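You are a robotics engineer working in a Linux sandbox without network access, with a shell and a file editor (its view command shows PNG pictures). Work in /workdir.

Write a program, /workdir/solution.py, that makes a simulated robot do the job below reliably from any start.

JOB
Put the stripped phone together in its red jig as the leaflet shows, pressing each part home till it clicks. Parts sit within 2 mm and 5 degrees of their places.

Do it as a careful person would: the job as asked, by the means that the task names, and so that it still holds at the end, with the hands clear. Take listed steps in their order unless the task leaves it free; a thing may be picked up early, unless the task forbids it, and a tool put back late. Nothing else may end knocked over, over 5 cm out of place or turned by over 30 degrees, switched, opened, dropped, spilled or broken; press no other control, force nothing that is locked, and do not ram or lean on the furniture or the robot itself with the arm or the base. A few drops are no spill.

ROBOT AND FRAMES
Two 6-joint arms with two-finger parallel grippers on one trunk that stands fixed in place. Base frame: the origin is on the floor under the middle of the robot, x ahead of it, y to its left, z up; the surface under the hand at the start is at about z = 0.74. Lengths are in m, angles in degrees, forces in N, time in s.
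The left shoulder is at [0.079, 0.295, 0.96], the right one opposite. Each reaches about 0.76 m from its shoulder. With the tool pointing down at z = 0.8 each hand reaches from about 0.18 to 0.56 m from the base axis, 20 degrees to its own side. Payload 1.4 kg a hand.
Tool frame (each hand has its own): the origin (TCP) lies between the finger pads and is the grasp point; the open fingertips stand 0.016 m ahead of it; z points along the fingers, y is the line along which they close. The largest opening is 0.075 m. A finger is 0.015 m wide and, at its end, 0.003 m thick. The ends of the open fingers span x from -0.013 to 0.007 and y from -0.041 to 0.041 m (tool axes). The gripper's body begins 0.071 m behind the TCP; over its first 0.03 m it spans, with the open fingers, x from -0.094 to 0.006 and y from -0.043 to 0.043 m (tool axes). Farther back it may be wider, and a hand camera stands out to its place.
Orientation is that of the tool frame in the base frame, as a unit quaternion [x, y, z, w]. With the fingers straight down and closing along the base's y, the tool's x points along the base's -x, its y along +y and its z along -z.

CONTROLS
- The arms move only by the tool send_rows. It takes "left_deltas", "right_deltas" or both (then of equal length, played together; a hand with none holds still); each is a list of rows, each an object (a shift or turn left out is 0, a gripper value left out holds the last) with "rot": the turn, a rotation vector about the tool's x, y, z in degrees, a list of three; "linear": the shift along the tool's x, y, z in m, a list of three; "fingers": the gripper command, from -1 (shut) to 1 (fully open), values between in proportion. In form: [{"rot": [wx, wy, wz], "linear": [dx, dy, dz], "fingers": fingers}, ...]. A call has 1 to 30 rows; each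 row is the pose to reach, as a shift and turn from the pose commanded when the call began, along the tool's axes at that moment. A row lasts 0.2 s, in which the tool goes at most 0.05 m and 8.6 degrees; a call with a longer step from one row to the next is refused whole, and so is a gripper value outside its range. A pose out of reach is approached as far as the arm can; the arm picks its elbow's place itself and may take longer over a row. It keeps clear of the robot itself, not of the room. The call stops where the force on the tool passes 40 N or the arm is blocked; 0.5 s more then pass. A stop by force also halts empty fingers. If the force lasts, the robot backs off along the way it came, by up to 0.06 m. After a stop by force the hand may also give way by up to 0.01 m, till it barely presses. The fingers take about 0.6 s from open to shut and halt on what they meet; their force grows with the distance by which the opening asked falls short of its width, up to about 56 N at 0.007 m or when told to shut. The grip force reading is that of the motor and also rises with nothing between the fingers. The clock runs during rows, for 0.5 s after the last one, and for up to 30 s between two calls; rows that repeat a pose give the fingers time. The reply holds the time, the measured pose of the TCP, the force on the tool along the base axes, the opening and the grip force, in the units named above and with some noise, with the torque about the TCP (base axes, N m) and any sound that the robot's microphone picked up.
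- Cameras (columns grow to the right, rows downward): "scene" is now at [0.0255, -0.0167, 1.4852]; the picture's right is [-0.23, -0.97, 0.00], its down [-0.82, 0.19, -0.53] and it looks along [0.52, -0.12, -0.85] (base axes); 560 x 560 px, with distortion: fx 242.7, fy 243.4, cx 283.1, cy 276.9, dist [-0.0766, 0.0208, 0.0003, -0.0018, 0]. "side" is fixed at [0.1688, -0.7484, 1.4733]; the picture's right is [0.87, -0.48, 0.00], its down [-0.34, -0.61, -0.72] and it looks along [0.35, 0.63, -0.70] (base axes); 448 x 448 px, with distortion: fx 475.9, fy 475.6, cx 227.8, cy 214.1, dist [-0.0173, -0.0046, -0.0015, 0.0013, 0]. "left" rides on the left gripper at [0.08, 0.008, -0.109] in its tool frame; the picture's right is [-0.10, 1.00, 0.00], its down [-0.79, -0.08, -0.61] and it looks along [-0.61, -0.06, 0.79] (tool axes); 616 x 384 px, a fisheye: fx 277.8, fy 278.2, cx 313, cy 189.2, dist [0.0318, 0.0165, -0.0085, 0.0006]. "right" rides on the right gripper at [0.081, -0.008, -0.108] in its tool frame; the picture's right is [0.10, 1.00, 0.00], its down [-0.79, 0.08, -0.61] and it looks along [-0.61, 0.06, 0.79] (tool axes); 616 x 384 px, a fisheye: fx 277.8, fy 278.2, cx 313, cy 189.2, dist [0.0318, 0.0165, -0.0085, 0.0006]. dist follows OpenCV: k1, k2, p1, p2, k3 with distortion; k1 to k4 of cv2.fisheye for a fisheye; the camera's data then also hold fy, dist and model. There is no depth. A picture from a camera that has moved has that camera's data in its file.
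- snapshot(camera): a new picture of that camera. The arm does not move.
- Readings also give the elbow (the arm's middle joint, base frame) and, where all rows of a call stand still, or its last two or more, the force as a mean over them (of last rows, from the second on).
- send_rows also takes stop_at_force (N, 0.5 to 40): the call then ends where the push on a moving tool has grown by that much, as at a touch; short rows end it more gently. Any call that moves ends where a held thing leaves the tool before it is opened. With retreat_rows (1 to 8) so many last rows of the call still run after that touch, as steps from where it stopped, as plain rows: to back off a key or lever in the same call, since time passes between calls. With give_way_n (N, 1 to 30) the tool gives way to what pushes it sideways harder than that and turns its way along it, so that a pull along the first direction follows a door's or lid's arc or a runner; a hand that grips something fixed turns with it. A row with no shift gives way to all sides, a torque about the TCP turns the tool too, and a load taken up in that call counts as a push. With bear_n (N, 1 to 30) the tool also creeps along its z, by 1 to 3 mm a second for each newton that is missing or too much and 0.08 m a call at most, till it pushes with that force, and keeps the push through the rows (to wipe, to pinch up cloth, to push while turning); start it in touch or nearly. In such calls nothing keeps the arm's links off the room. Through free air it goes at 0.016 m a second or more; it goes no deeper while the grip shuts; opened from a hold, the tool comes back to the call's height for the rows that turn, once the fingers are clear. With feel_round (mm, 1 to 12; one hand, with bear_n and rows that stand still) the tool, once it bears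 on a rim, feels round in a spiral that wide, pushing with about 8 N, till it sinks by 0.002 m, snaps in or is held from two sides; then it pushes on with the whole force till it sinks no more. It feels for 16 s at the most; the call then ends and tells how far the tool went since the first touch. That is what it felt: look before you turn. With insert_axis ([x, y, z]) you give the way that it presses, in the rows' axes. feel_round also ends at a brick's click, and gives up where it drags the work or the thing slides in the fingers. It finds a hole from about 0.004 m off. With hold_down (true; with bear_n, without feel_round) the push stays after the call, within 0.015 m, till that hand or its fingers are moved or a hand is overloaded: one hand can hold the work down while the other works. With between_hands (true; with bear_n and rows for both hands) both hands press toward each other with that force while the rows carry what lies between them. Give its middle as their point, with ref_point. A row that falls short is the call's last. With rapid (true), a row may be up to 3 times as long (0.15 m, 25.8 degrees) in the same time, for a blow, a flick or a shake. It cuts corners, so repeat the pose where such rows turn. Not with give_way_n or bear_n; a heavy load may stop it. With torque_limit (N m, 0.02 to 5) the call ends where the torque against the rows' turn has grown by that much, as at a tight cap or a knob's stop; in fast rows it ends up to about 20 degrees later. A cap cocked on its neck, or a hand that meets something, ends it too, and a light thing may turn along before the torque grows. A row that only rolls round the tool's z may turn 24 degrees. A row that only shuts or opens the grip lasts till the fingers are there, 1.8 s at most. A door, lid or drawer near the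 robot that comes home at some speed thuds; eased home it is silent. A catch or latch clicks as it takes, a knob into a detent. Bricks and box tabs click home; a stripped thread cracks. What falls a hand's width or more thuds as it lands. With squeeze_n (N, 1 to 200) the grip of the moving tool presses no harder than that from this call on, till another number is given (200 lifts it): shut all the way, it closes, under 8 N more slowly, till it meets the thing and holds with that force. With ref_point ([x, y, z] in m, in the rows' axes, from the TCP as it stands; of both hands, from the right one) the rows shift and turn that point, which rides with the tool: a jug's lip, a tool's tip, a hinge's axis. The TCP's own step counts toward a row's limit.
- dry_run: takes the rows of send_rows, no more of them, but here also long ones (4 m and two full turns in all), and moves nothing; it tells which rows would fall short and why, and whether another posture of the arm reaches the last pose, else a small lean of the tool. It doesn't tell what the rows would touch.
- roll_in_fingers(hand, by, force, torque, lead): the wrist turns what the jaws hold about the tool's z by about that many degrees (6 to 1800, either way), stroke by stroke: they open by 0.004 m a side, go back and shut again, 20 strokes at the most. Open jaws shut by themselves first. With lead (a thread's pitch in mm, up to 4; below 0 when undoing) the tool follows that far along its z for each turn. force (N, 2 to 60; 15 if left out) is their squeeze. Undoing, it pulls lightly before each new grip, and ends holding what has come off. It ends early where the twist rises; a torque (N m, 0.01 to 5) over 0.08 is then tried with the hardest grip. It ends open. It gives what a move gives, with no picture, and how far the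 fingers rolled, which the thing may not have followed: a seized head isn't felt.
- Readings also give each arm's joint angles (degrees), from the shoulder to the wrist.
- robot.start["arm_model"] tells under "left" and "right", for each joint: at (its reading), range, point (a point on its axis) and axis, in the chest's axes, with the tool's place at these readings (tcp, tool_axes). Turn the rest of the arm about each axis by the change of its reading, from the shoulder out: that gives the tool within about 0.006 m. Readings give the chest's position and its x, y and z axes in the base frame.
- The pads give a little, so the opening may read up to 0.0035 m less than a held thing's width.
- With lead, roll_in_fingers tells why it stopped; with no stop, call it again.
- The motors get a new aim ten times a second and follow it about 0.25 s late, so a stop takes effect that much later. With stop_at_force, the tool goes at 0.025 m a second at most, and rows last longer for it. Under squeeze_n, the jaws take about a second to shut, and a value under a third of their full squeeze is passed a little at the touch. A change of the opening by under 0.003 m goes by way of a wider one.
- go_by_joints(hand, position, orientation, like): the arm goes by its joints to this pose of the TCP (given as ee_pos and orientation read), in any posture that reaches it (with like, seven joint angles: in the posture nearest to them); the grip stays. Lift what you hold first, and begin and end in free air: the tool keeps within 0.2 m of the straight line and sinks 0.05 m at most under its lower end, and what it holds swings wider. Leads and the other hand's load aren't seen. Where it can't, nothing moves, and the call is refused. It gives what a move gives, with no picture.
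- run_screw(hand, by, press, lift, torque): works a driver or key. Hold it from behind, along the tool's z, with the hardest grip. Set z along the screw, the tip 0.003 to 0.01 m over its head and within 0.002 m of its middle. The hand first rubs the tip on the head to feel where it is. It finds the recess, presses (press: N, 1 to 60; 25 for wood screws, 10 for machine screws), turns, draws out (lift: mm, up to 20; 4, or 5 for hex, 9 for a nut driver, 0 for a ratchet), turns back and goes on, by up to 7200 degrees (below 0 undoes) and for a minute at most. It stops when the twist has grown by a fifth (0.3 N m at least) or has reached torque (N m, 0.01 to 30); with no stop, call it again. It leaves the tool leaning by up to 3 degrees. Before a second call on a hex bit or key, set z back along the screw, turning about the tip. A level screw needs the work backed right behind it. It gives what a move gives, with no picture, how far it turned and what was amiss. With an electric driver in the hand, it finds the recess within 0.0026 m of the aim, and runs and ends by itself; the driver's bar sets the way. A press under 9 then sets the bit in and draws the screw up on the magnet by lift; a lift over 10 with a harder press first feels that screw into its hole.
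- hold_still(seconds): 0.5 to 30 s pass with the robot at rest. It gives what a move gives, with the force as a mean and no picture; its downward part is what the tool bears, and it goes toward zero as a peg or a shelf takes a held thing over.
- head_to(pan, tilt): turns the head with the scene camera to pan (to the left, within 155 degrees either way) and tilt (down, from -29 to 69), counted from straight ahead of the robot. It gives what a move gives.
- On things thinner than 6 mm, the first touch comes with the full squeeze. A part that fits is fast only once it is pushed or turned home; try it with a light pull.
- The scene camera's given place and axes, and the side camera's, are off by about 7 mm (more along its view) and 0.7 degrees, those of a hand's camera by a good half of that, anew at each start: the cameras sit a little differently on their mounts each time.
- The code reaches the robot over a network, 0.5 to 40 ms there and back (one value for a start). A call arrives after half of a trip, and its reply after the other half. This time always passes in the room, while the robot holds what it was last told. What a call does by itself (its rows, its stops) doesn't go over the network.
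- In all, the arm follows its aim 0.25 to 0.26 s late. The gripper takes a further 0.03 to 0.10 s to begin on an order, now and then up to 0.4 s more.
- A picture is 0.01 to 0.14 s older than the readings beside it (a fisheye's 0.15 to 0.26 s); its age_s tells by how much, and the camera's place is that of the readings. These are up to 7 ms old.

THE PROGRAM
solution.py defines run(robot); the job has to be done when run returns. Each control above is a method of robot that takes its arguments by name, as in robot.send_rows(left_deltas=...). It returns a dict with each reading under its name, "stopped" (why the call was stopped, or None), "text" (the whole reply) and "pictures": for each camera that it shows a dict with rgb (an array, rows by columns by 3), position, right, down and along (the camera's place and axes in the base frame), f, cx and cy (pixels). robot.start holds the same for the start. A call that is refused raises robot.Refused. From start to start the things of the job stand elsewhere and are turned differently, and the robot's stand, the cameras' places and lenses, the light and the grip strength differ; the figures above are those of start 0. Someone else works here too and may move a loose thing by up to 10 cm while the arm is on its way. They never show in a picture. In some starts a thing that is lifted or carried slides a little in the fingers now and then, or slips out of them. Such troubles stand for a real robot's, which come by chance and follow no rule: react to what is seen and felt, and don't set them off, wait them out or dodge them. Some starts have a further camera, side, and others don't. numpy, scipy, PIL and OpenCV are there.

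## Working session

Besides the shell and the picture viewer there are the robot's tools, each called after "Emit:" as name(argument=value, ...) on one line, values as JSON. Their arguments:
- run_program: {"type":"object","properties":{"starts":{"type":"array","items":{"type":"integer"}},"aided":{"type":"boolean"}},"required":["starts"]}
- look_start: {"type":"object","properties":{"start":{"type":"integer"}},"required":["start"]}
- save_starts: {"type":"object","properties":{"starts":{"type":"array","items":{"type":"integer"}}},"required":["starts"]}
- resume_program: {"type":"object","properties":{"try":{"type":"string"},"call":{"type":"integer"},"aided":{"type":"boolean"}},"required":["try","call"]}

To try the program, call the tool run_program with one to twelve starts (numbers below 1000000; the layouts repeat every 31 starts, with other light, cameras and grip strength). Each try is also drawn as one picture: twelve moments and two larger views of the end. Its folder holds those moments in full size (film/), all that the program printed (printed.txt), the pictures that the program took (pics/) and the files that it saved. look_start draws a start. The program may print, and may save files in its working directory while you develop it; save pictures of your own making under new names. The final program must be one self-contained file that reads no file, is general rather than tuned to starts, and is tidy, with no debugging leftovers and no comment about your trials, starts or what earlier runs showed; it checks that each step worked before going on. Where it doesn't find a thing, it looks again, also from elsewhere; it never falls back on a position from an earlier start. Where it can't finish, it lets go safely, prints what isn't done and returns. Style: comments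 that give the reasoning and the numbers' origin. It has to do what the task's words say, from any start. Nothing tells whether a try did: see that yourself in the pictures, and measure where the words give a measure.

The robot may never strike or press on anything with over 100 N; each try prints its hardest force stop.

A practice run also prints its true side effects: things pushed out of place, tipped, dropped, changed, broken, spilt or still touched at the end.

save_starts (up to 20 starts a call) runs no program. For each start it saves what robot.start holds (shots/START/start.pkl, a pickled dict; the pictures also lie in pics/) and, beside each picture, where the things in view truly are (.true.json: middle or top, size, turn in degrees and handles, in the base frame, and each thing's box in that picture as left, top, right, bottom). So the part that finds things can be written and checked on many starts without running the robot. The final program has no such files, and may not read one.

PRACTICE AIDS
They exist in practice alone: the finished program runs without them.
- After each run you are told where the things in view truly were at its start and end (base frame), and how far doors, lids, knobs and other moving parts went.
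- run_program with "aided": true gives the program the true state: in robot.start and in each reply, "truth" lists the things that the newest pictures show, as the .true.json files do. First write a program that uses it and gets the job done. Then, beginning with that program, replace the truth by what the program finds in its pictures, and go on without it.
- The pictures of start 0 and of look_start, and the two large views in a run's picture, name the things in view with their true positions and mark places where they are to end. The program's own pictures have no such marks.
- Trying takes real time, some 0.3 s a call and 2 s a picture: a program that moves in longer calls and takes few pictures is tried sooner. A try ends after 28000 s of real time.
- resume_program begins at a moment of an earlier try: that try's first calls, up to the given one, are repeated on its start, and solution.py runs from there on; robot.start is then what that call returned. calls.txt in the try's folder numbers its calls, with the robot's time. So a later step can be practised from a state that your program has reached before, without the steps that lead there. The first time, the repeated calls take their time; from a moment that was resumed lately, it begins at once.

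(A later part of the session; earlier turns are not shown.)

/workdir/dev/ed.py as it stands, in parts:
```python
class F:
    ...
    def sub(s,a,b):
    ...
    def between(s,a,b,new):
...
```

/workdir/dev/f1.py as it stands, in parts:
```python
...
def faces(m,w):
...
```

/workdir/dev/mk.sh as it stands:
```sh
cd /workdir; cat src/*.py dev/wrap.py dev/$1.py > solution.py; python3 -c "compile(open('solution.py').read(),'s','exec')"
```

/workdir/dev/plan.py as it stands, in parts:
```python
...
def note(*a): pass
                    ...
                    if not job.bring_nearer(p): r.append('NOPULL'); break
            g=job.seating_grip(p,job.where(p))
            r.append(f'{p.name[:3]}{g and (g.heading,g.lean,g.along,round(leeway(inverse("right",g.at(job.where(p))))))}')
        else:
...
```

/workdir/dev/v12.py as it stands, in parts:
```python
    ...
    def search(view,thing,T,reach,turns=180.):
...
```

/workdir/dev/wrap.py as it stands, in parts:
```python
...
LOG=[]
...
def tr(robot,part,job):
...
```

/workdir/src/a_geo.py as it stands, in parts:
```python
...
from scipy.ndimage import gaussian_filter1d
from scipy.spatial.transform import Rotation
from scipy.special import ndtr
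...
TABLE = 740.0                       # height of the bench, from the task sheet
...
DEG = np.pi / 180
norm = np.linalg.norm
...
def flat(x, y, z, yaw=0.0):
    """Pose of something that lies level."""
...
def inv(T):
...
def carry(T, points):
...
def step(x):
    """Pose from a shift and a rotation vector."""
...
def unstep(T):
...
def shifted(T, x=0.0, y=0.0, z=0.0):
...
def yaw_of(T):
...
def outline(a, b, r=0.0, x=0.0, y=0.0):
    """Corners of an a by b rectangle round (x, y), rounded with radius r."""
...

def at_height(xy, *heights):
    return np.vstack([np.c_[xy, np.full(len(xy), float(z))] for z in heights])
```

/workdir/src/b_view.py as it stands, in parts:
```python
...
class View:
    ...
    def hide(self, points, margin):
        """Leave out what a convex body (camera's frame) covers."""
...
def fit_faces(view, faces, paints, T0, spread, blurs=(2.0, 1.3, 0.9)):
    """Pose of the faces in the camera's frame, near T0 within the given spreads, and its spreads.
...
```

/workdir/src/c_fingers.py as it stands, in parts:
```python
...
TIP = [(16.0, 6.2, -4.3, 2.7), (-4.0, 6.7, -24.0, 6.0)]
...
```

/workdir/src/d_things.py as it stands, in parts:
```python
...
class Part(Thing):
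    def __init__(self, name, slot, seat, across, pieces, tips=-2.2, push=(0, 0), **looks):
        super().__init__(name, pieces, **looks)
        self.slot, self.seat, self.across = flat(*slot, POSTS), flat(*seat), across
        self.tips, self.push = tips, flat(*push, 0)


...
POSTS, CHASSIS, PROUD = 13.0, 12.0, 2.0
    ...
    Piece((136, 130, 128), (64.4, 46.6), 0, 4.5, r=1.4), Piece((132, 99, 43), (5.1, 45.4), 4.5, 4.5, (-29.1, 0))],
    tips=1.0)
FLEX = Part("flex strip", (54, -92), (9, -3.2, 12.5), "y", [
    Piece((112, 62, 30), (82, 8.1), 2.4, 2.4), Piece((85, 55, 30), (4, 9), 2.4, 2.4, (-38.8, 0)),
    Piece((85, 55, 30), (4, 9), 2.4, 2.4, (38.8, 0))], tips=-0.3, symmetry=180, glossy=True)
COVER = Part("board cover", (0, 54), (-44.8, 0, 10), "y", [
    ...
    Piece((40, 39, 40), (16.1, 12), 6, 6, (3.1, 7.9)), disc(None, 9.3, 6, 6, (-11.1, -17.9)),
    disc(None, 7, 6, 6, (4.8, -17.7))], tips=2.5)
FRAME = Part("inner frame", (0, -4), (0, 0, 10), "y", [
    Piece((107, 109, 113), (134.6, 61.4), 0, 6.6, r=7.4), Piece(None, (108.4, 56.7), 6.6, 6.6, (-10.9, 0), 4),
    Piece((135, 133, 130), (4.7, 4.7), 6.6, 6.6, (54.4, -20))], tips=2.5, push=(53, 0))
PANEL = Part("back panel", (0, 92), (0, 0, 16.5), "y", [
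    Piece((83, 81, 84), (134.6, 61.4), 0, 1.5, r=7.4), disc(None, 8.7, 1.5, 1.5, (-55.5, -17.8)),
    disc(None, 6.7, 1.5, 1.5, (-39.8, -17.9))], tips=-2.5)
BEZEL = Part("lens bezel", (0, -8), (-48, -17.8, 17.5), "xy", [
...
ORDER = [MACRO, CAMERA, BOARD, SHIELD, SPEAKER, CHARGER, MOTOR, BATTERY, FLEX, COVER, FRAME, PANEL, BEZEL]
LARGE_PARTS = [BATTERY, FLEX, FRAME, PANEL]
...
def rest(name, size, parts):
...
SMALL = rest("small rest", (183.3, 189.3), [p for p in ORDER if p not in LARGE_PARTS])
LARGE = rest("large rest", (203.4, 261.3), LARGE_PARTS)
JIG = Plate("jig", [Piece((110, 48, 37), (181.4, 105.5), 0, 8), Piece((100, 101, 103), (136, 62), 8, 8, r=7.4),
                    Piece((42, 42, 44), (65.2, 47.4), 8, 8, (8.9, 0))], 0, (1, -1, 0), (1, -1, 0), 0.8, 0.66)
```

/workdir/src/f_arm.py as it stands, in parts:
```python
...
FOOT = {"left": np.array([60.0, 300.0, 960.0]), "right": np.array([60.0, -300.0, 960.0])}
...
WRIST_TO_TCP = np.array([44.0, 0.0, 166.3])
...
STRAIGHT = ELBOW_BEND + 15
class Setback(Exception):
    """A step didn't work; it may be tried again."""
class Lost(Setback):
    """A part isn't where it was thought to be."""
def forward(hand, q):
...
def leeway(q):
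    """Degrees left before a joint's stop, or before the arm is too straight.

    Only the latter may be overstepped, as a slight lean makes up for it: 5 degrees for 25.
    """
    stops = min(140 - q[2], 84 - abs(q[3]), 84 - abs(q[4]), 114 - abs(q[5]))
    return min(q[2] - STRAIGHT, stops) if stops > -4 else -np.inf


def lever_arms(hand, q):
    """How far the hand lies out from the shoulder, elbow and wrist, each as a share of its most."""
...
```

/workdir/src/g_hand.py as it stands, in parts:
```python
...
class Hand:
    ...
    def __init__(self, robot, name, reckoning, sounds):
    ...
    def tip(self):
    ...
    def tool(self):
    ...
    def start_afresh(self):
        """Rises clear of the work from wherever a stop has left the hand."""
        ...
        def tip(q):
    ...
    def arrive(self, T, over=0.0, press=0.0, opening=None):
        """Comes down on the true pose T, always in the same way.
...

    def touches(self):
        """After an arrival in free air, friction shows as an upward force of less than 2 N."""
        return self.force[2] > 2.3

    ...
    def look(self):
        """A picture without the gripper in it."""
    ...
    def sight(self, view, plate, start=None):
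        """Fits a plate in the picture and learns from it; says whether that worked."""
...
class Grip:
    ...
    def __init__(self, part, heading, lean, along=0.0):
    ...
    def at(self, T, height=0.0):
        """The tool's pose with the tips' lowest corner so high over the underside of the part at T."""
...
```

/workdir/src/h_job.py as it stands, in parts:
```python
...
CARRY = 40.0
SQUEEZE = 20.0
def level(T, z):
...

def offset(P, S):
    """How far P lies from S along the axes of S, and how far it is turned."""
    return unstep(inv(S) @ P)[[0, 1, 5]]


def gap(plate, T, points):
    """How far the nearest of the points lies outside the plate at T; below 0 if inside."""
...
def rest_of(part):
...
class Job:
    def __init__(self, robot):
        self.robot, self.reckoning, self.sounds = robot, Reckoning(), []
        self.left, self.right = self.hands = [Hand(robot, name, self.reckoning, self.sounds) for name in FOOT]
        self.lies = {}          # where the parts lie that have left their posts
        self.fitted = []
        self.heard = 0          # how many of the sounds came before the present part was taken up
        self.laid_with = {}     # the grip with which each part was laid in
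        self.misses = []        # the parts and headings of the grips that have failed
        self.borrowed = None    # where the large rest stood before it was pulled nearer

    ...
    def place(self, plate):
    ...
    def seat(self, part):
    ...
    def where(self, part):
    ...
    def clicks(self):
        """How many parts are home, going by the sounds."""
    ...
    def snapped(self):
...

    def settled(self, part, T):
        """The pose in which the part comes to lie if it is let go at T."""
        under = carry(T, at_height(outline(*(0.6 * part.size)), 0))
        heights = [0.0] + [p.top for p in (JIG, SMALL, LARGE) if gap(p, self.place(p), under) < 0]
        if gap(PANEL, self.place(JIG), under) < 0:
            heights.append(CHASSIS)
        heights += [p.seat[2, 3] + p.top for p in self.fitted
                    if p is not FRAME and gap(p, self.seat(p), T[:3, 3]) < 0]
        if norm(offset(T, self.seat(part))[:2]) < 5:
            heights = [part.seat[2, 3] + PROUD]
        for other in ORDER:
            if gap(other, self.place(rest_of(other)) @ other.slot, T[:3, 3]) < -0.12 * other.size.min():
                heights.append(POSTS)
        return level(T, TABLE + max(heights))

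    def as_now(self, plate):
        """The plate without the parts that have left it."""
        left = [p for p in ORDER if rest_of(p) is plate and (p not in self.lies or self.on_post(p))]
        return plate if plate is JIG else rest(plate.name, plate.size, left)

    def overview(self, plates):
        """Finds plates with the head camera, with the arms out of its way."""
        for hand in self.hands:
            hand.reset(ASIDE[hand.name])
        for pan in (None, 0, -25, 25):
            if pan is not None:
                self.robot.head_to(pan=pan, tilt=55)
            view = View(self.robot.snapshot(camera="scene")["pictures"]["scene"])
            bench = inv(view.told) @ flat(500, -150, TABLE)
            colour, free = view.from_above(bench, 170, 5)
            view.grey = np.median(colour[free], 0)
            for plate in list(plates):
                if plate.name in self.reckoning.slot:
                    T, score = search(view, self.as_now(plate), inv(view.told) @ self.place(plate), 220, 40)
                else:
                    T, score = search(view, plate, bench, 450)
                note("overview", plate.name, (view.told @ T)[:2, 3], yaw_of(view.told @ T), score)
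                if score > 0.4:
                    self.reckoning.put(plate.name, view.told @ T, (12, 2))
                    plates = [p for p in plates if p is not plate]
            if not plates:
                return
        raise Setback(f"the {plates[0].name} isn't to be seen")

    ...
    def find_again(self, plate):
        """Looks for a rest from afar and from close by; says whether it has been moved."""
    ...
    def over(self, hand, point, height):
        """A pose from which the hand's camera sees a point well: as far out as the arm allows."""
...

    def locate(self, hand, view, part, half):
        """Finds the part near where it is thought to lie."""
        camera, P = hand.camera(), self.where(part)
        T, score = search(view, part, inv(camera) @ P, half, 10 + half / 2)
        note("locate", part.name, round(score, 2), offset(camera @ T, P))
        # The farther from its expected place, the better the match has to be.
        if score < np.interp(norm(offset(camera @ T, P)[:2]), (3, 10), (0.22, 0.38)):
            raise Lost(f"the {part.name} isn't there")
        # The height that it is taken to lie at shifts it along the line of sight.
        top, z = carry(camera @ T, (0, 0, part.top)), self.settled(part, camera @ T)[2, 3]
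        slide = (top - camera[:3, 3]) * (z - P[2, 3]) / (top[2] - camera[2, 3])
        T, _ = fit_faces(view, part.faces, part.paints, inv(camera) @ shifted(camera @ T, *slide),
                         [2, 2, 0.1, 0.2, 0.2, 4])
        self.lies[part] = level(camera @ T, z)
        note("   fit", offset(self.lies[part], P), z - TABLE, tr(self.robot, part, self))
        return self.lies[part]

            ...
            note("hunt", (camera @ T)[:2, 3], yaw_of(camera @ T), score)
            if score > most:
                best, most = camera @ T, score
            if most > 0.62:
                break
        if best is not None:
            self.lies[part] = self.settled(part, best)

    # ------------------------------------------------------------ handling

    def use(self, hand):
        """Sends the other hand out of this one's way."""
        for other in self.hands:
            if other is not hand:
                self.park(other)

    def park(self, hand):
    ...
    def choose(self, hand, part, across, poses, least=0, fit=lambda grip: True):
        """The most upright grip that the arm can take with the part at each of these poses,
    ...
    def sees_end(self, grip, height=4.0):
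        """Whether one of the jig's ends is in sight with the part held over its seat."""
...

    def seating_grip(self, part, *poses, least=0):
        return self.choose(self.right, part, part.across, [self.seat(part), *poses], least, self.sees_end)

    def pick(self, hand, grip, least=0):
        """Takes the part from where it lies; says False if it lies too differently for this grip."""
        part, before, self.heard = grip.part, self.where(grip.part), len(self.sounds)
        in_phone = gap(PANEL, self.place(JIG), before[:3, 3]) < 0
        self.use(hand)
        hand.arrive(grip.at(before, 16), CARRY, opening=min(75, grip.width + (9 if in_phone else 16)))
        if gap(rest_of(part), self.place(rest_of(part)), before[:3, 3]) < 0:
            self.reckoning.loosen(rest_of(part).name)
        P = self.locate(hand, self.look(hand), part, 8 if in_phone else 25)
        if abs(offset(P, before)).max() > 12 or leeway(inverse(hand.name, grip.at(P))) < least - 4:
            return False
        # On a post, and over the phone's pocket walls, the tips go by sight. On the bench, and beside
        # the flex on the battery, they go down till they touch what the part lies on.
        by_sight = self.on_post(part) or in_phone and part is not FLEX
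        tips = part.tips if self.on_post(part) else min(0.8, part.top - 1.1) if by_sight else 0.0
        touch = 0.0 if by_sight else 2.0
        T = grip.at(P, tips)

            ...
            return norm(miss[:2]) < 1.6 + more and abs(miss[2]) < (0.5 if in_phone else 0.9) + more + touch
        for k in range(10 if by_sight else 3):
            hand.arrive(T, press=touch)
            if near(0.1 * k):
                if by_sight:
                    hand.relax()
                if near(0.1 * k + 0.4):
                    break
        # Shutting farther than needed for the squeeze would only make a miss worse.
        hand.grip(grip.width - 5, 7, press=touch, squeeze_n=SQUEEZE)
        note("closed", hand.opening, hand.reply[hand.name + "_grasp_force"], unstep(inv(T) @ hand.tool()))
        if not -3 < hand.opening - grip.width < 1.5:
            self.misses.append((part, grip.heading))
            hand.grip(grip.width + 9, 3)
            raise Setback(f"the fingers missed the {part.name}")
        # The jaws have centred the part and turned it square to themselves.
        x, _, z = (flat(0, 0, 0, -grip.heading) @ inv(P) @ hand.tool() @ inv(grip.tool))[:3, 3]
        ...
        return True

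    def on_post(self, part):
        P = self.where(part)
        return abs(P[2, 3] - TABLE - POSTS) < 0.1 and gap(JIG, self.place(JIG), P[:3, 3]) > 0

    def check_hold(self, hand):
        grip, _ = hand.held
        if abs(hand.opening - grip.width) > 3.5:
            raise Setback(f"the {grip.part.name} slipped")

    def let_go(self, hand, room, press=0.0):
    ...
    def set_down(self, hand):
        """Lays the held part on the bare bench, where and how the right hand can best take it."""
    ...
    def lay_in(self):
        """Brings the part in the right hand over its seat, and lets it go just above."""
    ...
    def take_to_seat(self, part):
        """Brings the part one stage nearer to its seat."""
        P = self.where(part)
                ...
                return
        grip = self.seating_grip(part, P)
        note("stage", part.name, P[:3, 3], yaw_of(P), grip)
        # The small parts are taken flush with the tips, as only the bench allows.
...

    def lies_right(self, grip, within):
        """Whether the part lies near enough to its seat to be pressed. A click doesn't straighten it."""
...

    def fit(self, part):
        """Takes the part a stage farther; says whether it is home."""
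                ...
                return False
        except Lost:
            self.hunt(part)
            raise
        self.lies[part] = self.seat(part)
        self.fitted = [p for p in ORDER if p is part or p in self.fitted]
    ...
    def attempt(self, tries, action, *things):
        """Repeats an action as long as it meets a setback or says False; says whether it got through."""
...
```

View /tmp/a.png

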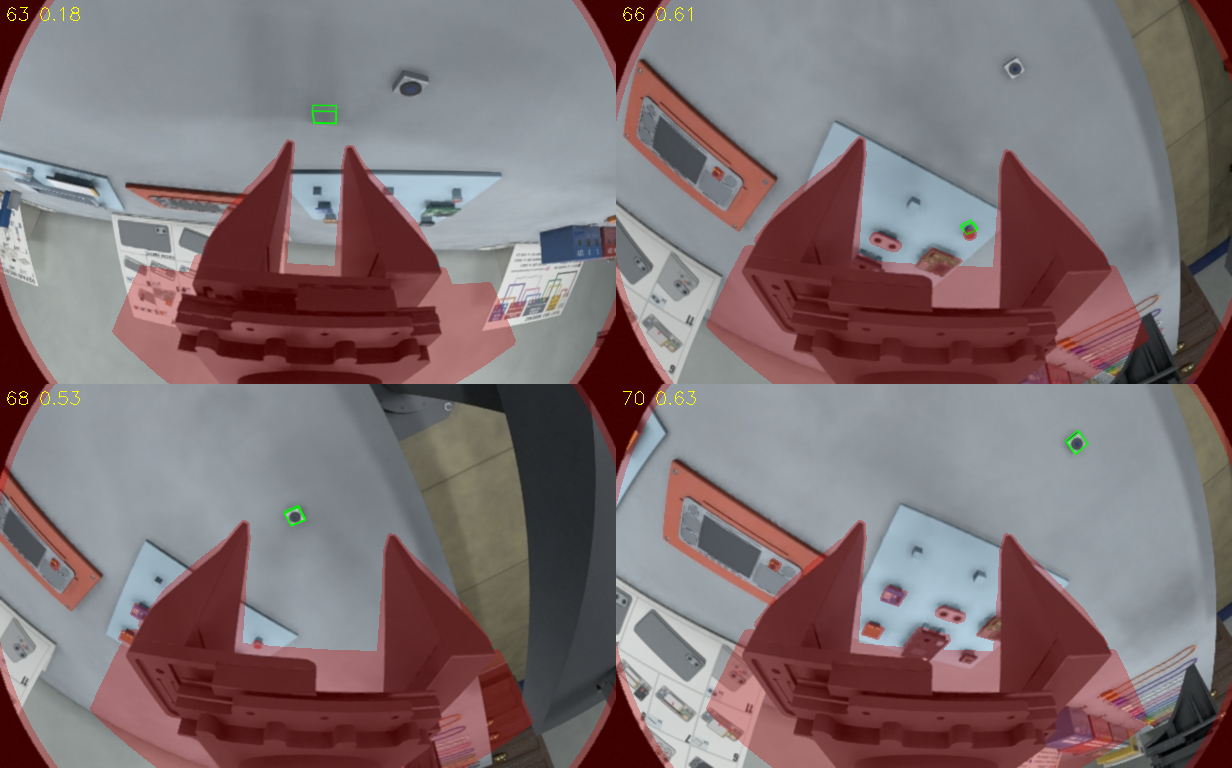

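```bash
cd /workdir; cp -r src /tmp/src_023; cat dev/ed.py; sed -n 288,300p src/h_job.py; python3 - <<'E'
exec(open('/workdir/dev/ed.py').read())
F('a_geo.py').sub("from scipy.spatial.transform import Rotation","from scipy.optimize import linprog\nfrom scipy.spatial.transform import Rotation")
F('a_geo.py').sub('''def at_height(xy, *heights):''','''def grid(size, pitch):
    """Points all over a rectangle round the origin."""
    return np.array(list(product(*[np.linspace(-a / 2, a / 2, int(a / pitch) + 2) for a in size])))


def at_height(xy, *heights):''')
d=F('d_things.py')
d.sub('''    def __init__(self, name, slot, seat, across, pieces, tips=-2.2, push=(0, 0), **looks):
        super().__init__(name, pieces, **looks)
        self.slot, self.seat, self.across = flat(*slot, POSTS), flat(*seat), across
        self.tips, self.push = tips, flat(*push, 0)
''','''    def __init__(self, name, slot, seat, across, pieces, tips=-2.2, push=(0, 0), post=None, apart=0, **looks):
        super().__init__(name, pieces, **looks)
        self.slot, self.seat, self.across = flat(*slot, POSTS), flat(*seat), across
        self.tips, self.push = tips, flat(*push, 0)
        self.post = 0.72 * self.size if post is None else np.array(post)
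        self.posts = [self.slot @ flat(x, 0, 0) for x in {-apart / 2, apart / 2}]
''')
F('d_things.py').sub("    tips=1.0)","    tips=1.0, post=(50, 32))")
F('d_things.py').sub("tips=-0.3, symmetry=180, glossy=True)","tips=-0.3, post=(6, 13), apart=78,\n    symmetry=180, glossy=True)")
F('d_things.py').sub("(4.8, -17.7))], tips=2.5)","(4.8, -17.7))], tips=2.5, post=(6, 60), apart=19)")
F('d_things.py').sub("tips=2.5, push=(53, 0))","tips=2.5, push=(53, 0), post=(6, 68), apart=80)")
F('d_things.py').sub("tips=-2.5)","tips=-2.5, post=(100, 42))")
F('f_arm.py').sub('''    stops = min(140 - q[2], 84 - abs(q[3]), 84 - abs(q[4]), 114 - abs(q[5]))
    return min(q[2] - STRAIGHT, stops) if stops > -4 else -np.inf
''','''    stops = min(140 - q[2], 84 - abs(q[3]), 84 - abs(q[4]), 114 - abs(q[5]))
    # By dry_run, the robot's chest stops the wrist at x = 230 and the hand's camera at x = 190.
    wrist, camera = carry(forward("right", q), [-WRIST_TO_TCP, (80, 0, -109)])[:, 0]
    return min(q[2] - STRAIGHT, stops) if stops > -4 and wrist > 245 and camera > 205 else -np.inf
''')
h=F('h_job.py')
F('h_job.py').sub('''def offset(P, S):''','''def is_level(T):
    return T[2, 2] > np.cos(DEG)


def offset(P, S):''')
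F('h_job.py').sub('''        self.borrowed = None ''','''        self.not_at = []        # the parts and places at which they were looked for in vain
        self.borrowed = None ''')
F('h_job.py').between('''    def settled(self, part, T):''','''    def as_now(self, plate):''','''    def ground(self, points, but):
        """The height of whatever stands at each of these points, leaving out one part."""
        blocks = [(p.size, self.place(p), p.top) for p in (JIG, SMALL, LARGE)]
        blocks.append((PANEL.size, self.place(JIG), CHASSIS))
        for p in ORDER:
            blocks += [(p.post, self.place(rest_of(p)) @ post, 0) for post in p.posts]
            if p is not but and not (p is FRAME and p in self.fitted):
                blocks.append((p.size, self.where(p), p.top))
        z = np.full(len(points), TABLE)
        for size, T, top in blocks:
            xy = (points[:, :2] - T[:2, 3]) @ np.linalg.inv(T[:2, :2]).T
            z = np.where((abs(xy) < size / 2).all(1), np.maximum(z, xy @ T[2, :2] + T[2, 3] + top), z)
        return z

    def settled(self, part, T):
        """The pose in which the part comes to lie if it is let go at T: with its middle as low as can be."""
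        for P in (shifted(self.seat(part), z=PROUD), self.place(rest_of(part)) @ part.slot):
            if norm((T - P)[:2, 3]) < 5:
                return level(T, P[2, 3])
        xy = grid(part.size - 3, 2.5)
        z = self.ground(carry(level(T, 0), at_height(xy, 0)), part)
        a, b, middle = linprog([0, 0, 1], -np.c_[xy, np.ones(len(xy))], -z, bounds=(None, None)).x
        if np.hypot(a, b) > 0.7:
            # From so steep a lean it slides off.
            return level(T, z.min())
        return level(T, middle) @ step([0, 0, 0, np.arctan(b) / DEG, -np.arctan(a) / DEG, 0])

    def blocked(self, grip, room=10):
        """How high over the part's underside the fingers, opened with so much room, meet something."""
        points = [(x, side * (grip.width / 2 + y), z) for z, near, far, thick in np.linspace(*TIP, 5)
                  for x in np.linspace(near, far, 5) for y in np.linspace(2, room / 2 + thick, 3) for side in (-1, 1)]
        points = carry(grip.at(self.where(grip.part)), points)
        return (self.ground(points, grip.part) - points[:, 2]).max()

''')
F('h_job.py').between('''    def locate(self, hand, view, part, half):''','''    # ------------------------------------------------------------ handling''','''    def match(self, camera, view, part, P, reach, turns):
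        """Where the part matches the picture best near P, and how well."""
        T, score = search(view, part, inv(camera) @ P, reach, turns)
        T, eye = camera @ T, camera[:3, 3]
        for _ in range(2):
            # The height that it is taken to lie at shifts it along the line of sight.
            top, rise = carry(T, (0, 0, part.top)), self.settled(part, T)[2, 3] - T[2, 3]
            T = shifted(T, *(top - eye) * rise / (top[2] - eye[2]))
        return self.settled(part, T), score

    def locate(self, hand, view, part, half):
        """Finds the part near where it is thought to lie."""
        camera, before = hand.camera(), self.where(part)
        P, score = self.match(camera, view, part, before, half, 10 + half / 2)
        note("locate", part.name, round(score, 2), offset(P, before))
        # The farther from its expected place, the better the match has to be.
        if score < np.interp(norm(offset(P, before)[:2]), (3, 10), (0.22, 0.38)):
            raise Lost(f"the {part.name} isn't there")
        spread = [2, 2, 0.1, 0.2, 0.2, 4] if is_level(P) else [3, 3, 2, 5, 5, 5]
        T = camera @ fit_faces(view, part.faces, part.paints, inv(camera) @ P, spread)[0]
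        self.lies[part] = level(T, P[2, 3]) if is_level(P) else T
        note("   fit", offset(self.lies[part], before), round(self.lies[part][2, 3] - TABLE, 1), "tilt", np.arccos([P[2, 2] - 1e-9, T[2, 2] - 1e-9]) / DEG, tr(self.robot, part, self))
        return self.lies[part]

    def hide_others(self, camera, view, part):
        """Leaves out of a picture what might be mistaken for the part."""
        for other in ORDER:
            if other is not part and (other not in self.fitted or other.radius < 15):
                view.hide(carry(inv(camera) @ self.where(other), np.vstack(other.faces)), 1)
            if part.radius < 15 and other.radius < 15:
                post = inv(camera) @ self.place(SMALL) @ other.slot
                view.hide(carry(post, at_height(outline(*other.post), SMALL.top - POSTS, -2)), 1)

    def hunt(self, part):
        """Looks for a part that has slipped, or been moved with or without its rest."""
        last = self.where(part)
        if self.on_post(part) and self.find_again(rest_of(part)):
            self.lies.pop(part, None)
            return
        best, most = last, 0.35
        for x, y in ((0, 0), (-70, 0), (80, 0), (0, 140), (0, -140), (-70, 140), (-70, -140)):
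            spot = shifted(last, x, y)[:3, 3]
            hand = min(self.hands, key=lambda hand: norm(FOOT[hand.name] - spot))
            self.use(hand)
            hand.arrive(self.over(hand, np.maximum(spot, (300, -np.inf, 0)), 70), 60, opening=75)
            view, camera = self.look(hand), hand.camera()
            self.hide_others(camera, view, part)
            for _ in range(2):
                P, _ = self.match(camera, view, part, flat(*spot[:2], TABLE + 6, yaw_of(last)), 130, 180)
                P, score = self.match(camera, view, part, P, 6, 18)
                # It is seldom more than 110 mm away, or where it wasn't before.
                score *= np.interp(norm((P - last)[:2, 3]), (110, 220), (1, 0.75))
                score *= 0.7 ** any(p is part and norm((P - T)[:2, 3]) < 6 for p, T in self.not_at)
                note("hunt", P[:3, 3], round(yaw_of(P)), round(np.arccos(P[2, 2] - 1e-9) / DEG), score, tr(self.robot, part, self))
                if score > most:
                    best, most = P, score
                if most > 0.62:
                    self.lies[part] = best
                    return
                view.hide(carry(inv(camera) @ P, part.faces[0] * (0.5, 0.5, 1)), 1)
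        self.lies[part] = best

''')
F('h_job.py').sub('''    def seating_grip(self, part, *poses, least=0):
        return self.choose(self.right, part, part.across, [self.seat(part), *poses], least, self.sees_end)
''','''    def seating_grip(self, part, *poses, least=0, fit=lambda grip: True):
        return self.choose(self.right, part, part.across, [self.seat(part), *poses], least,
                           lambda grip: fit(grip) and self.sees_end(grip))
''')
F('h_job.py').sub('''        hand.arrive(grip.at(before, 16), CARRY, opening=min(75, grip.width + (9 if in_phone else 16)))
''','''        around = self.ground(carry(before, at_height(grid(part.size + 60, 5), 0)), part).max()
        room = 9 if in_phone or self.blocked(grip, 16) > 1 else 16
        hand.arrive(grip.at(before, max(16, around + 9 - before[2, 3])), CARRY, opening=min(75, grip.width + room))
''')
F('h_job.py').sub('''        P = self.locate(hand, self.look(hand), part, 8 if in_phone else 25)
        if abs(offset(P, before)).max() > 12 or leeway''','''        P = self.locate(hand, self.look(hand), part, 8 if in_phone else 25)
        if abs(unstep(inv(before) @ P)).max() > 12 or leeway''')
F('h_job.py').between('''        # Shutting farther than needed''','''        # The jaws have centred''','''        if (hand.tool() - T)[2, 3] < part.top + 2.5:
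            # Shutting farther than needed for the squeeze would only make a miss worse.
            hand.grip(grip.width - 5, 7, press=touch, squeeze_n=SQUEEZE)
        note("closed", hand.opening, hand.reply[hand.name + "_grasp_force"], unstep(inv(T) @ hand.tool()))
        if not hand.squeezes() or not -3 < hand.opening - grip.width < 1.5:
            self.misses.append((part, grip.heading))
            hand.grip(min(75, grip.width + 9), 3)
            # After every second miss, it is in doubt whether the part is there at all.
            raise (Setback if sum(p is part for p, _ in self.misses) % 2 else Lost)(
                f"the fingers missed the {part.name}")
''')
F('h_job.py').sub('''        return abs(P[2, 3] - TABLE - POSTS) < 0.1 and gap(JIG, self.place(JIG), P[:3, 3]) > 0

    def check_hold(self, hand):
        grip, _ = hand.held
        if abs(hand.opening - grip.width) > 3.5:
            raise Setback(f"the {grip.part.name} slipped")
''','''        return is_level(P) and abs(P[2, 3] - TABLE - POSTS) < 0.1 and gap(JIG, self.place(JIG), P[:3, 3]) > 0

    def holds(self, hand):
        return hand.squeezes() and abs(hand.opening - hand.held[0].width) < 3.5

    def check_hold(self, hand):
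        if not self.holds(hand):
            raise Setback(f"the {hand.held[0].part.name} slipped")
''')
F('g_hand.py').sub('''    def touches(self):''','''    def squeezes(self):
        """The grip force reads 14 N or more with a part between the fingers, and under 2 N without."""
        return self.reply[self.name + "_grasp_force"] > 6

    def touches(self):''')
F('h_job.py').between('''        grip = self.seating_grip(part, P)
        note("stage"''','''    def lies_right(self''','''
        def as_usual(grip):
            # The small parts are taken flush with the tips, as only level ground allows.
            if part in self.laid_with and norm((P - self.seat(part))[:2, 3]) < 5:
                return True
            height = self.blocked(grip)
            return height < 1 and (height > -1 or part in LARGE_PARTS and self.on_post(part))
        grip = is_level(P) and self.seating_grip(part, P, fit=as_usual)
        note("stage", part.name, P[:3, 3], yaw_of(P), grip)
        if grip:
            if self.pick(self.right, grip):
                self.lay_in()
            return
        hands = sorted(self.hands, key=lambda hand: norm(FOOT[hand.name] - P[:3, 3]))
        for most, least, hand in product((1, 2.5, 5, 30), (0, -25), hands):
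            grip = self.choose(hand, part, "y" if part.size[0] > 70 else "xy", [P], least,
                               lambda grip: self.blocked(grip) < most)
            note("relay", hand.name, most, grip)
            if grip:
                if self.pick(hand, grip, least):
                    self.set_down(hand)
                return
        raise Lost(f"the {part.name} is out of reach")

''')
F('h_job.py').between('''        for hand in self.hands:
            if hand.held and (self.snapped()''','''    def fit(self, part):''','''        for hand in self.hands:
            if hand.held and not self.holds(hand):
                self.dropped = hand.held[0].part
            if hand.held and (self.snapped() or not self.holds(hand)):
                self.let_go(hand, 10)
            if hand.stopped:
                hand.start_afresh()
            if hand.held:
                self.set_down(hand)
        if self.dropped:
            part, self.dropped = self.dropped, None
            self.hunt(part)

''')
F('h_job.py').sub('''        except Lost:
            self.hunt(part)
''','''        except Lost:
            self.not_at.append((part, self.where(part)))
            self.hunt(part)
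''')
F('h_job.py').sub('''        self.borrowed = None ''','''        self.dropped = None     # a part that has slipped out and is yet to be looked for
        self.borrowed = None ''')
E
sed -n '/def set_down/,/def hover/p' src/h_job.py
```

```text
class F:
    def __init__(s,name): s.f='/workdir/src/'+name; s.s=open(s.f).read()
    def sub(s,a,b):
        assert s.s.count(a)==1,(s.s.count(a),a); s.s=s.s.replace(a,b); s.save()
    def between(s,a,b,new):
        assert s.s.count(a)==1,(s.s.count(a),a); i=s.s.index(a); j=s.s.index(b,i) if b else len(s.s); s.s=s.s[:i]+new+s.s[j:]; s.save()
    def save(s): open(s.f,'w').write(s.s)

    def set_down(self, hand):
        """Lays the held part on the bare bench, where and how the right hand can best take it."""
        grip, held = hand.held
        second = self.seating_grip(grip.part)
        nearest = -75 if hand is self.left else -200    # the left arm must stay clear of the right

        def worth(T):
            clear = min(gap(p, self.place(p), T[:3, 3]) for p in (JIG, SMALL, LARGE)) - grip.part.radius
            room = min(leeway(inverse(hand.name, T @ inv(held))), leeway(inverse("right", second.at(T))))
            return (min(clear, 45) + 2 * min(room, 20) - 0.05 * abs(wrap(yaw_of(T) + second.heading))
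                    - 0.03 * norm(T[:3, 3] - self.place(JIG)[:3, 3]))
        spot = max((flat(x, y, TABLE, yaw) for x in (310, 340, 370) for y in range(nearest, 101, 25)
    def set_down(self, hand):
        """Lays the held part on the bare bench, where and how the right hand can best take it."""
        grip, held = hand.held
        second = self.seating_grip(grip.part)
        nearest = -75 if hand is self.left else -200    # the left arm must stay clear of the right

        def worth(T):
            clear = min(gap(p, self.place(p), T[:3, 3]) for p in (JIG, SMALL, LARGE)) - grip.part.radius
            room = min(leeway(inverse(hand.name, T @ inv(held))), leeway(inverse("right", second.at(T))))
            return (min(clear, 45) + 2 * min(room, 20) - 0.05 * abs(wrap(yaw_of(T) + second.heading))
                    - 0.03 * norm(T[:3, 3] - self.place(JIG)[:3, 3]))
        spot = max((flat(x, y, TABLE, yaw) for x in (310, 340, 370) for y in range(nearest, 101, 25)
                    for yaw in range(-180, 180, 15)), key=worth)
        note("spot", spot[:2, 3], yaw_of(spot), worth(spot), second)
        low = min(0.0, carry(inv(held), TIP_END)[2])
        hand.arrive(shifted(spot, z=-low) @ inv(held), CARRY, press=2)
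        self.check_hold(hand)
        self.let_go(hand, 14, press=1)

    def hover(self, part, tips):
```

```bash
cd /workdir; python3 - <<'E'
exec(open('/workdir/dev/ed.py').read())
F('h_job.py').sub('''            if hand.held and not self.holds(hand):
                self.dropped''','''            if hand.held and not self.holds(hand) and not self.snapped():
                self.dropped''')
F('h_job.py').sub('''
        def worth(T):
            clear = min(gap(p, self.place(p), T[:3, 3]) for p in (JIG, SMALL, LARGE)) - grip.part.radius
''','''        others = [(p, self.place(p)) for p in (JIG, SMALL, LARGE)]
        others += [(p, P) for p, P in self.lies.items() if p is not grip.part and p not in self.fitted]

        def worth(T):
            clear = min(gap(p, P, T[:3, 3]) for p, P in others) - grip.part.radius
''')
E
cat > dev/e10.py <<'E'
def main(robot):
    rng=np.random.default_rng(int(abs(robot.start['left_ee_pos'][0]*1e5+robot.start['right_ee_pos'][1]*1e7)))
    job=Job(robot); done=set(); real=robot.send_rows
    def send_rows(**kw):
        for hand in job.hands:
            rows=kw.get(hand.name+'_deltas')
            if rows and hand.held and len(rows)>17 and 'fingers' not in rows[0] and hand.held[0].part not in done and hand.tip()[2]<TABLE+14 and gap(JIG,job.place(JIG),hand.tip())>0:
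                part=hand.held[0].part
                if rng.random()<(0.7 if part in LARGE_PARTS else 0.35):
                    done.add(part); k=int(rng.integers(3,len(rows)-8)); rows=[dict(r) for r in rows[:k+3]]
                    for r in rows[k:]: r['fingers']=float(min(1,(hand.held[0].width+10)/37.5-1))
                    r=dict(real(**{hand.name+'_deltas':rows})); r['stopped']='FAKE drop'; LOG[-1][1]['stopped']='FAKE drop'
                    note('DROP',part.name,hand.name,k,r[hand.name+'_ee_pos']); return r
        return real(**kw)
    robot.send_rows=send_rows
    if not job.attempt(3,job.survey): return
    for part in ORDER:
        job.heard=len(job.sounds)
        note('=====',[part.name],robot.n,robot.last['clock'],job.clicks())
        ok=job.attempt(9,job.fit,part)
        note('RESULT',part.name,part in done,ok,tr(robot,part,job))
        if not ok:
            builtins.print('FAILED',part.name); job.sounds.append('snap'); job.fitted.append(part); job.laid_with.pop(part,None); job.dropped=None
    job.attempt(3,job.leave)
_print=print
def print(*a): note('>>',*a)
E
sh dev/mk.sh e10; python3 - <<'E'
s=open('/workdir/dev/plan.py').read()
s=s.replace("g=job.seating_grip(p,job.where(p))\n","g=job.seating_grip(p,job.where(p)); g2=job.seating_grip(p,job.where(p),fit=lambda g: job.blocked(g)<1); r.append('' if repr(g)==repr(g2) else 'DIFF %s'%g2); job.fitted.append(p); job.lies[p]=job.seat(p)\n")
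s=s.replace("        else:\n            pass\n            pass","        else:\n            a=job.choose(job.left,p,'xy',[job.where(p)]); b=job.choose(job.left,p,'xy',[job.where(p)],0,lambda g: job.blocked(g)<1); r.append('' if repr(a)==repr(b) and a and job.blocked(a,16)<1 else 'SM %s %s %s'%(p.name,a,b)); job.fitted.append(p); job.lies[p]=job.seat(p)")
open('/workdir/dev/plan.py','w').write(s)
E
(python3 dev/plan.py $(seq 0 15) > /tmp/p1 2>&1 & python3 dev/plan.py $(seq 16 30) > /tmp/p2 2>&1; wait); cat /tmp/p1 /tmp/p2 | sed 's/  */ /g'
```

```text
0 True [ 478. -140.] bat(180,-4,10,29) fle(0,-20,-20,14) inn(180,-12,20,19) PULL [-50. 0.] Grip(90,0,0) bac(0,0,-20,6) 10
1 True [478. -90.] bat(180,0,0,28) fle(180,0,-10,29) inn(180,-4,0,22) bac(180,0,-10,27) 8
2 True [ 528 -190] bat(0,0,0,17) fle(180,0,0,27) inn(0,-4,0,17) PULL [-60. 20.] Grip(90,0,0) bac(0,-4,0,17) 9
3 True [478. -90.] bat(180,0,0,28) fle(180,0,0,28) inn(180,-4,0,22) PULL [-50. 0.] Grip(90,0,0) bac(180,-4,0,21) 9
4 True [ 478. -140.] bat(0,-12,10,15) fle(0,-20,-10,15) inn(0,-24,0,17) bac(180,-8,20,22) 9
5 True [478 -90] bat(180,0,0,28) fle(0,-24,-10,9) inn(180,-4,20,19) bac(180,-4,10,20) 9
6 True [478. -90.] bat(180,0,0,28) fle(180,0,-10,29) inn(180,0,0,27) PULL [-40. 0.] Grip(90,0,0) bac(180,-4,0,21) 8
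7 True [ 528. -140.] bat(180,0,0,21) fle(0,-20,-10,16) inn(0,-20,0,16) bac(180,0,0,19) 9
8 True [ 478. -140.] bat(0,-12,10,15) fle(0,-16,-10,14) inn(0,-8,20,14) bac(0,0,-20,6) 9
9 True [ 478. -240.] SM copper shield None None bat(0,0,0,23) fle(180,0,-10,36) inn(0,0,0,22) PULL [-50. 20.] Grip(90,0,0) bac(180,-4,0,37) 9
10 True [ 478. -140.] bat(0,-12,10,15) fle(0,-20,-10,15) inn(0,-20,0,15) bac(180,-12,20,18) 9
11 True [ 478. -140.] bat(180,0,0,33) fle(180,-12,0,24) inn(180,0,0,32) bac(180,-4,0,28) 8
12 True [ 478. -140.] bat(180,0,0,33) fle(180,0,-10,34) inn(180,0,0,32) PULL [-60. 0.] Grip(90,0,0) bac(180,4,-20,36) 9
13 True [478 -90] bat(0,-24,20,14) fle(0,-20,-10,8) inn(0,-12,30,10) bac(180,-8,10,15) 8
14 True [ 578. -140.] bat(0,-20,20,16) fle(0,-24,-10,18) inn(0,-24,-10,16) PULL [-100. 20.] Grip(90,0,0) bac(180,36,-10,15) 8
15 True [ 478. -190.] bat(0,0,0,16) fle(0,0,-20,14) inn(0,0,-20,13) bac(0,24,-20,1) 7
16 True [478. -40.] bat(180,0,10,14) fle(0,-24,0,4) inn(180,0,10,8) bac(180,-4,-10,10) 9
17 True [ 578. -140.] bat(0,-16,10,14) fle(0,-20,-10,17) inn(0,-24,0,16) PULL [-80. 20.] Grip(90,0,0) bac(180,36,-10,15) 9
18 True [478 -90] bat(180,0,0,28) fle(180,-12,-10,17) inn(180,0,0,27) PULL [-90. 0.] Grip(90,0,0) bac(180,-4,0,21) 10
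19 True [ 478. -140.] bat(180,0,0,33) fle(0,-16,-10,14) inn(180,-12,10,21) PULL [-80. 0.] Grip(90,0,0) bac(0,0,-10,7) 10
20 True [ 528. -140.] bat(180,0,0,21) fle(180,-4,-10,20) PULL [-130. -40.] Grip(90,0,0) inn(0,-8,20,15) bac(0,0,-10,9) 10
21 True [478 -90] bat(180,-4,10,22) fle(0,-24,-10,9) inn(180,-4,20,19) bac(180,-8,0,17) 10
22 True [ 478. -140.] bat(180,4,0,36) fle(180,0,-10,34) inn(180,0,0,32) PULL [-40. 20.] Grip(90,0,0) bac(180,0,0,31) 9
23 True [ 478. -140.] bat(0,-12,10,15) fle(0,-20,-10,15) inn(0,-24,0,17) bac(180,-8,30,21) 9
24 True [ 478. -190.] bat(0,0,0,16) fle(0,-8,-20,17) inn(0,-4,0,17) bac(180,-12,0,28) 10
25 True [ 578 -140] bat(0,-8,0,10) PULL [-200. 0.] Grip(90,12,0) fle(0,-20,-10,17) inn(0,-20,0,15) PULL [-10. 0.] Grip(90,0,0) bac(0,-16,0,13) 16
26 True [528. -90.] bat(180,12,0,22) fle(180,8,-10,22) inn(180,12,-10,22) bac(180,24,-10,34) 8
27 True [ 478. -190.] bat(0,0,0,16) fle(180,0,-10,38) inn(180,0,0,36) PULL [-40. 0.] Grip(90,0,0) bac(0,-4,0,17) 8
28 True [ 478. -140.] bat(0,-12,10,15) fle(0,-8,-20,10) inn(0,-4,0,10) PULL [-30. 0.] Grip(90,0,0) bac(0,0,-20,6) 8
29 True [ 478. -140.] bat(0,-24,10,20) fle(0,-20,-10,15) inn(180,-4,0,29) bac(180,-4,0,28) 8
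30 True [ 478. -140.] bat(0,-16,0,15) fle(0,-16,-10,14) inn(0,-12,20,16) bac(0,-4,10,11) 6
```

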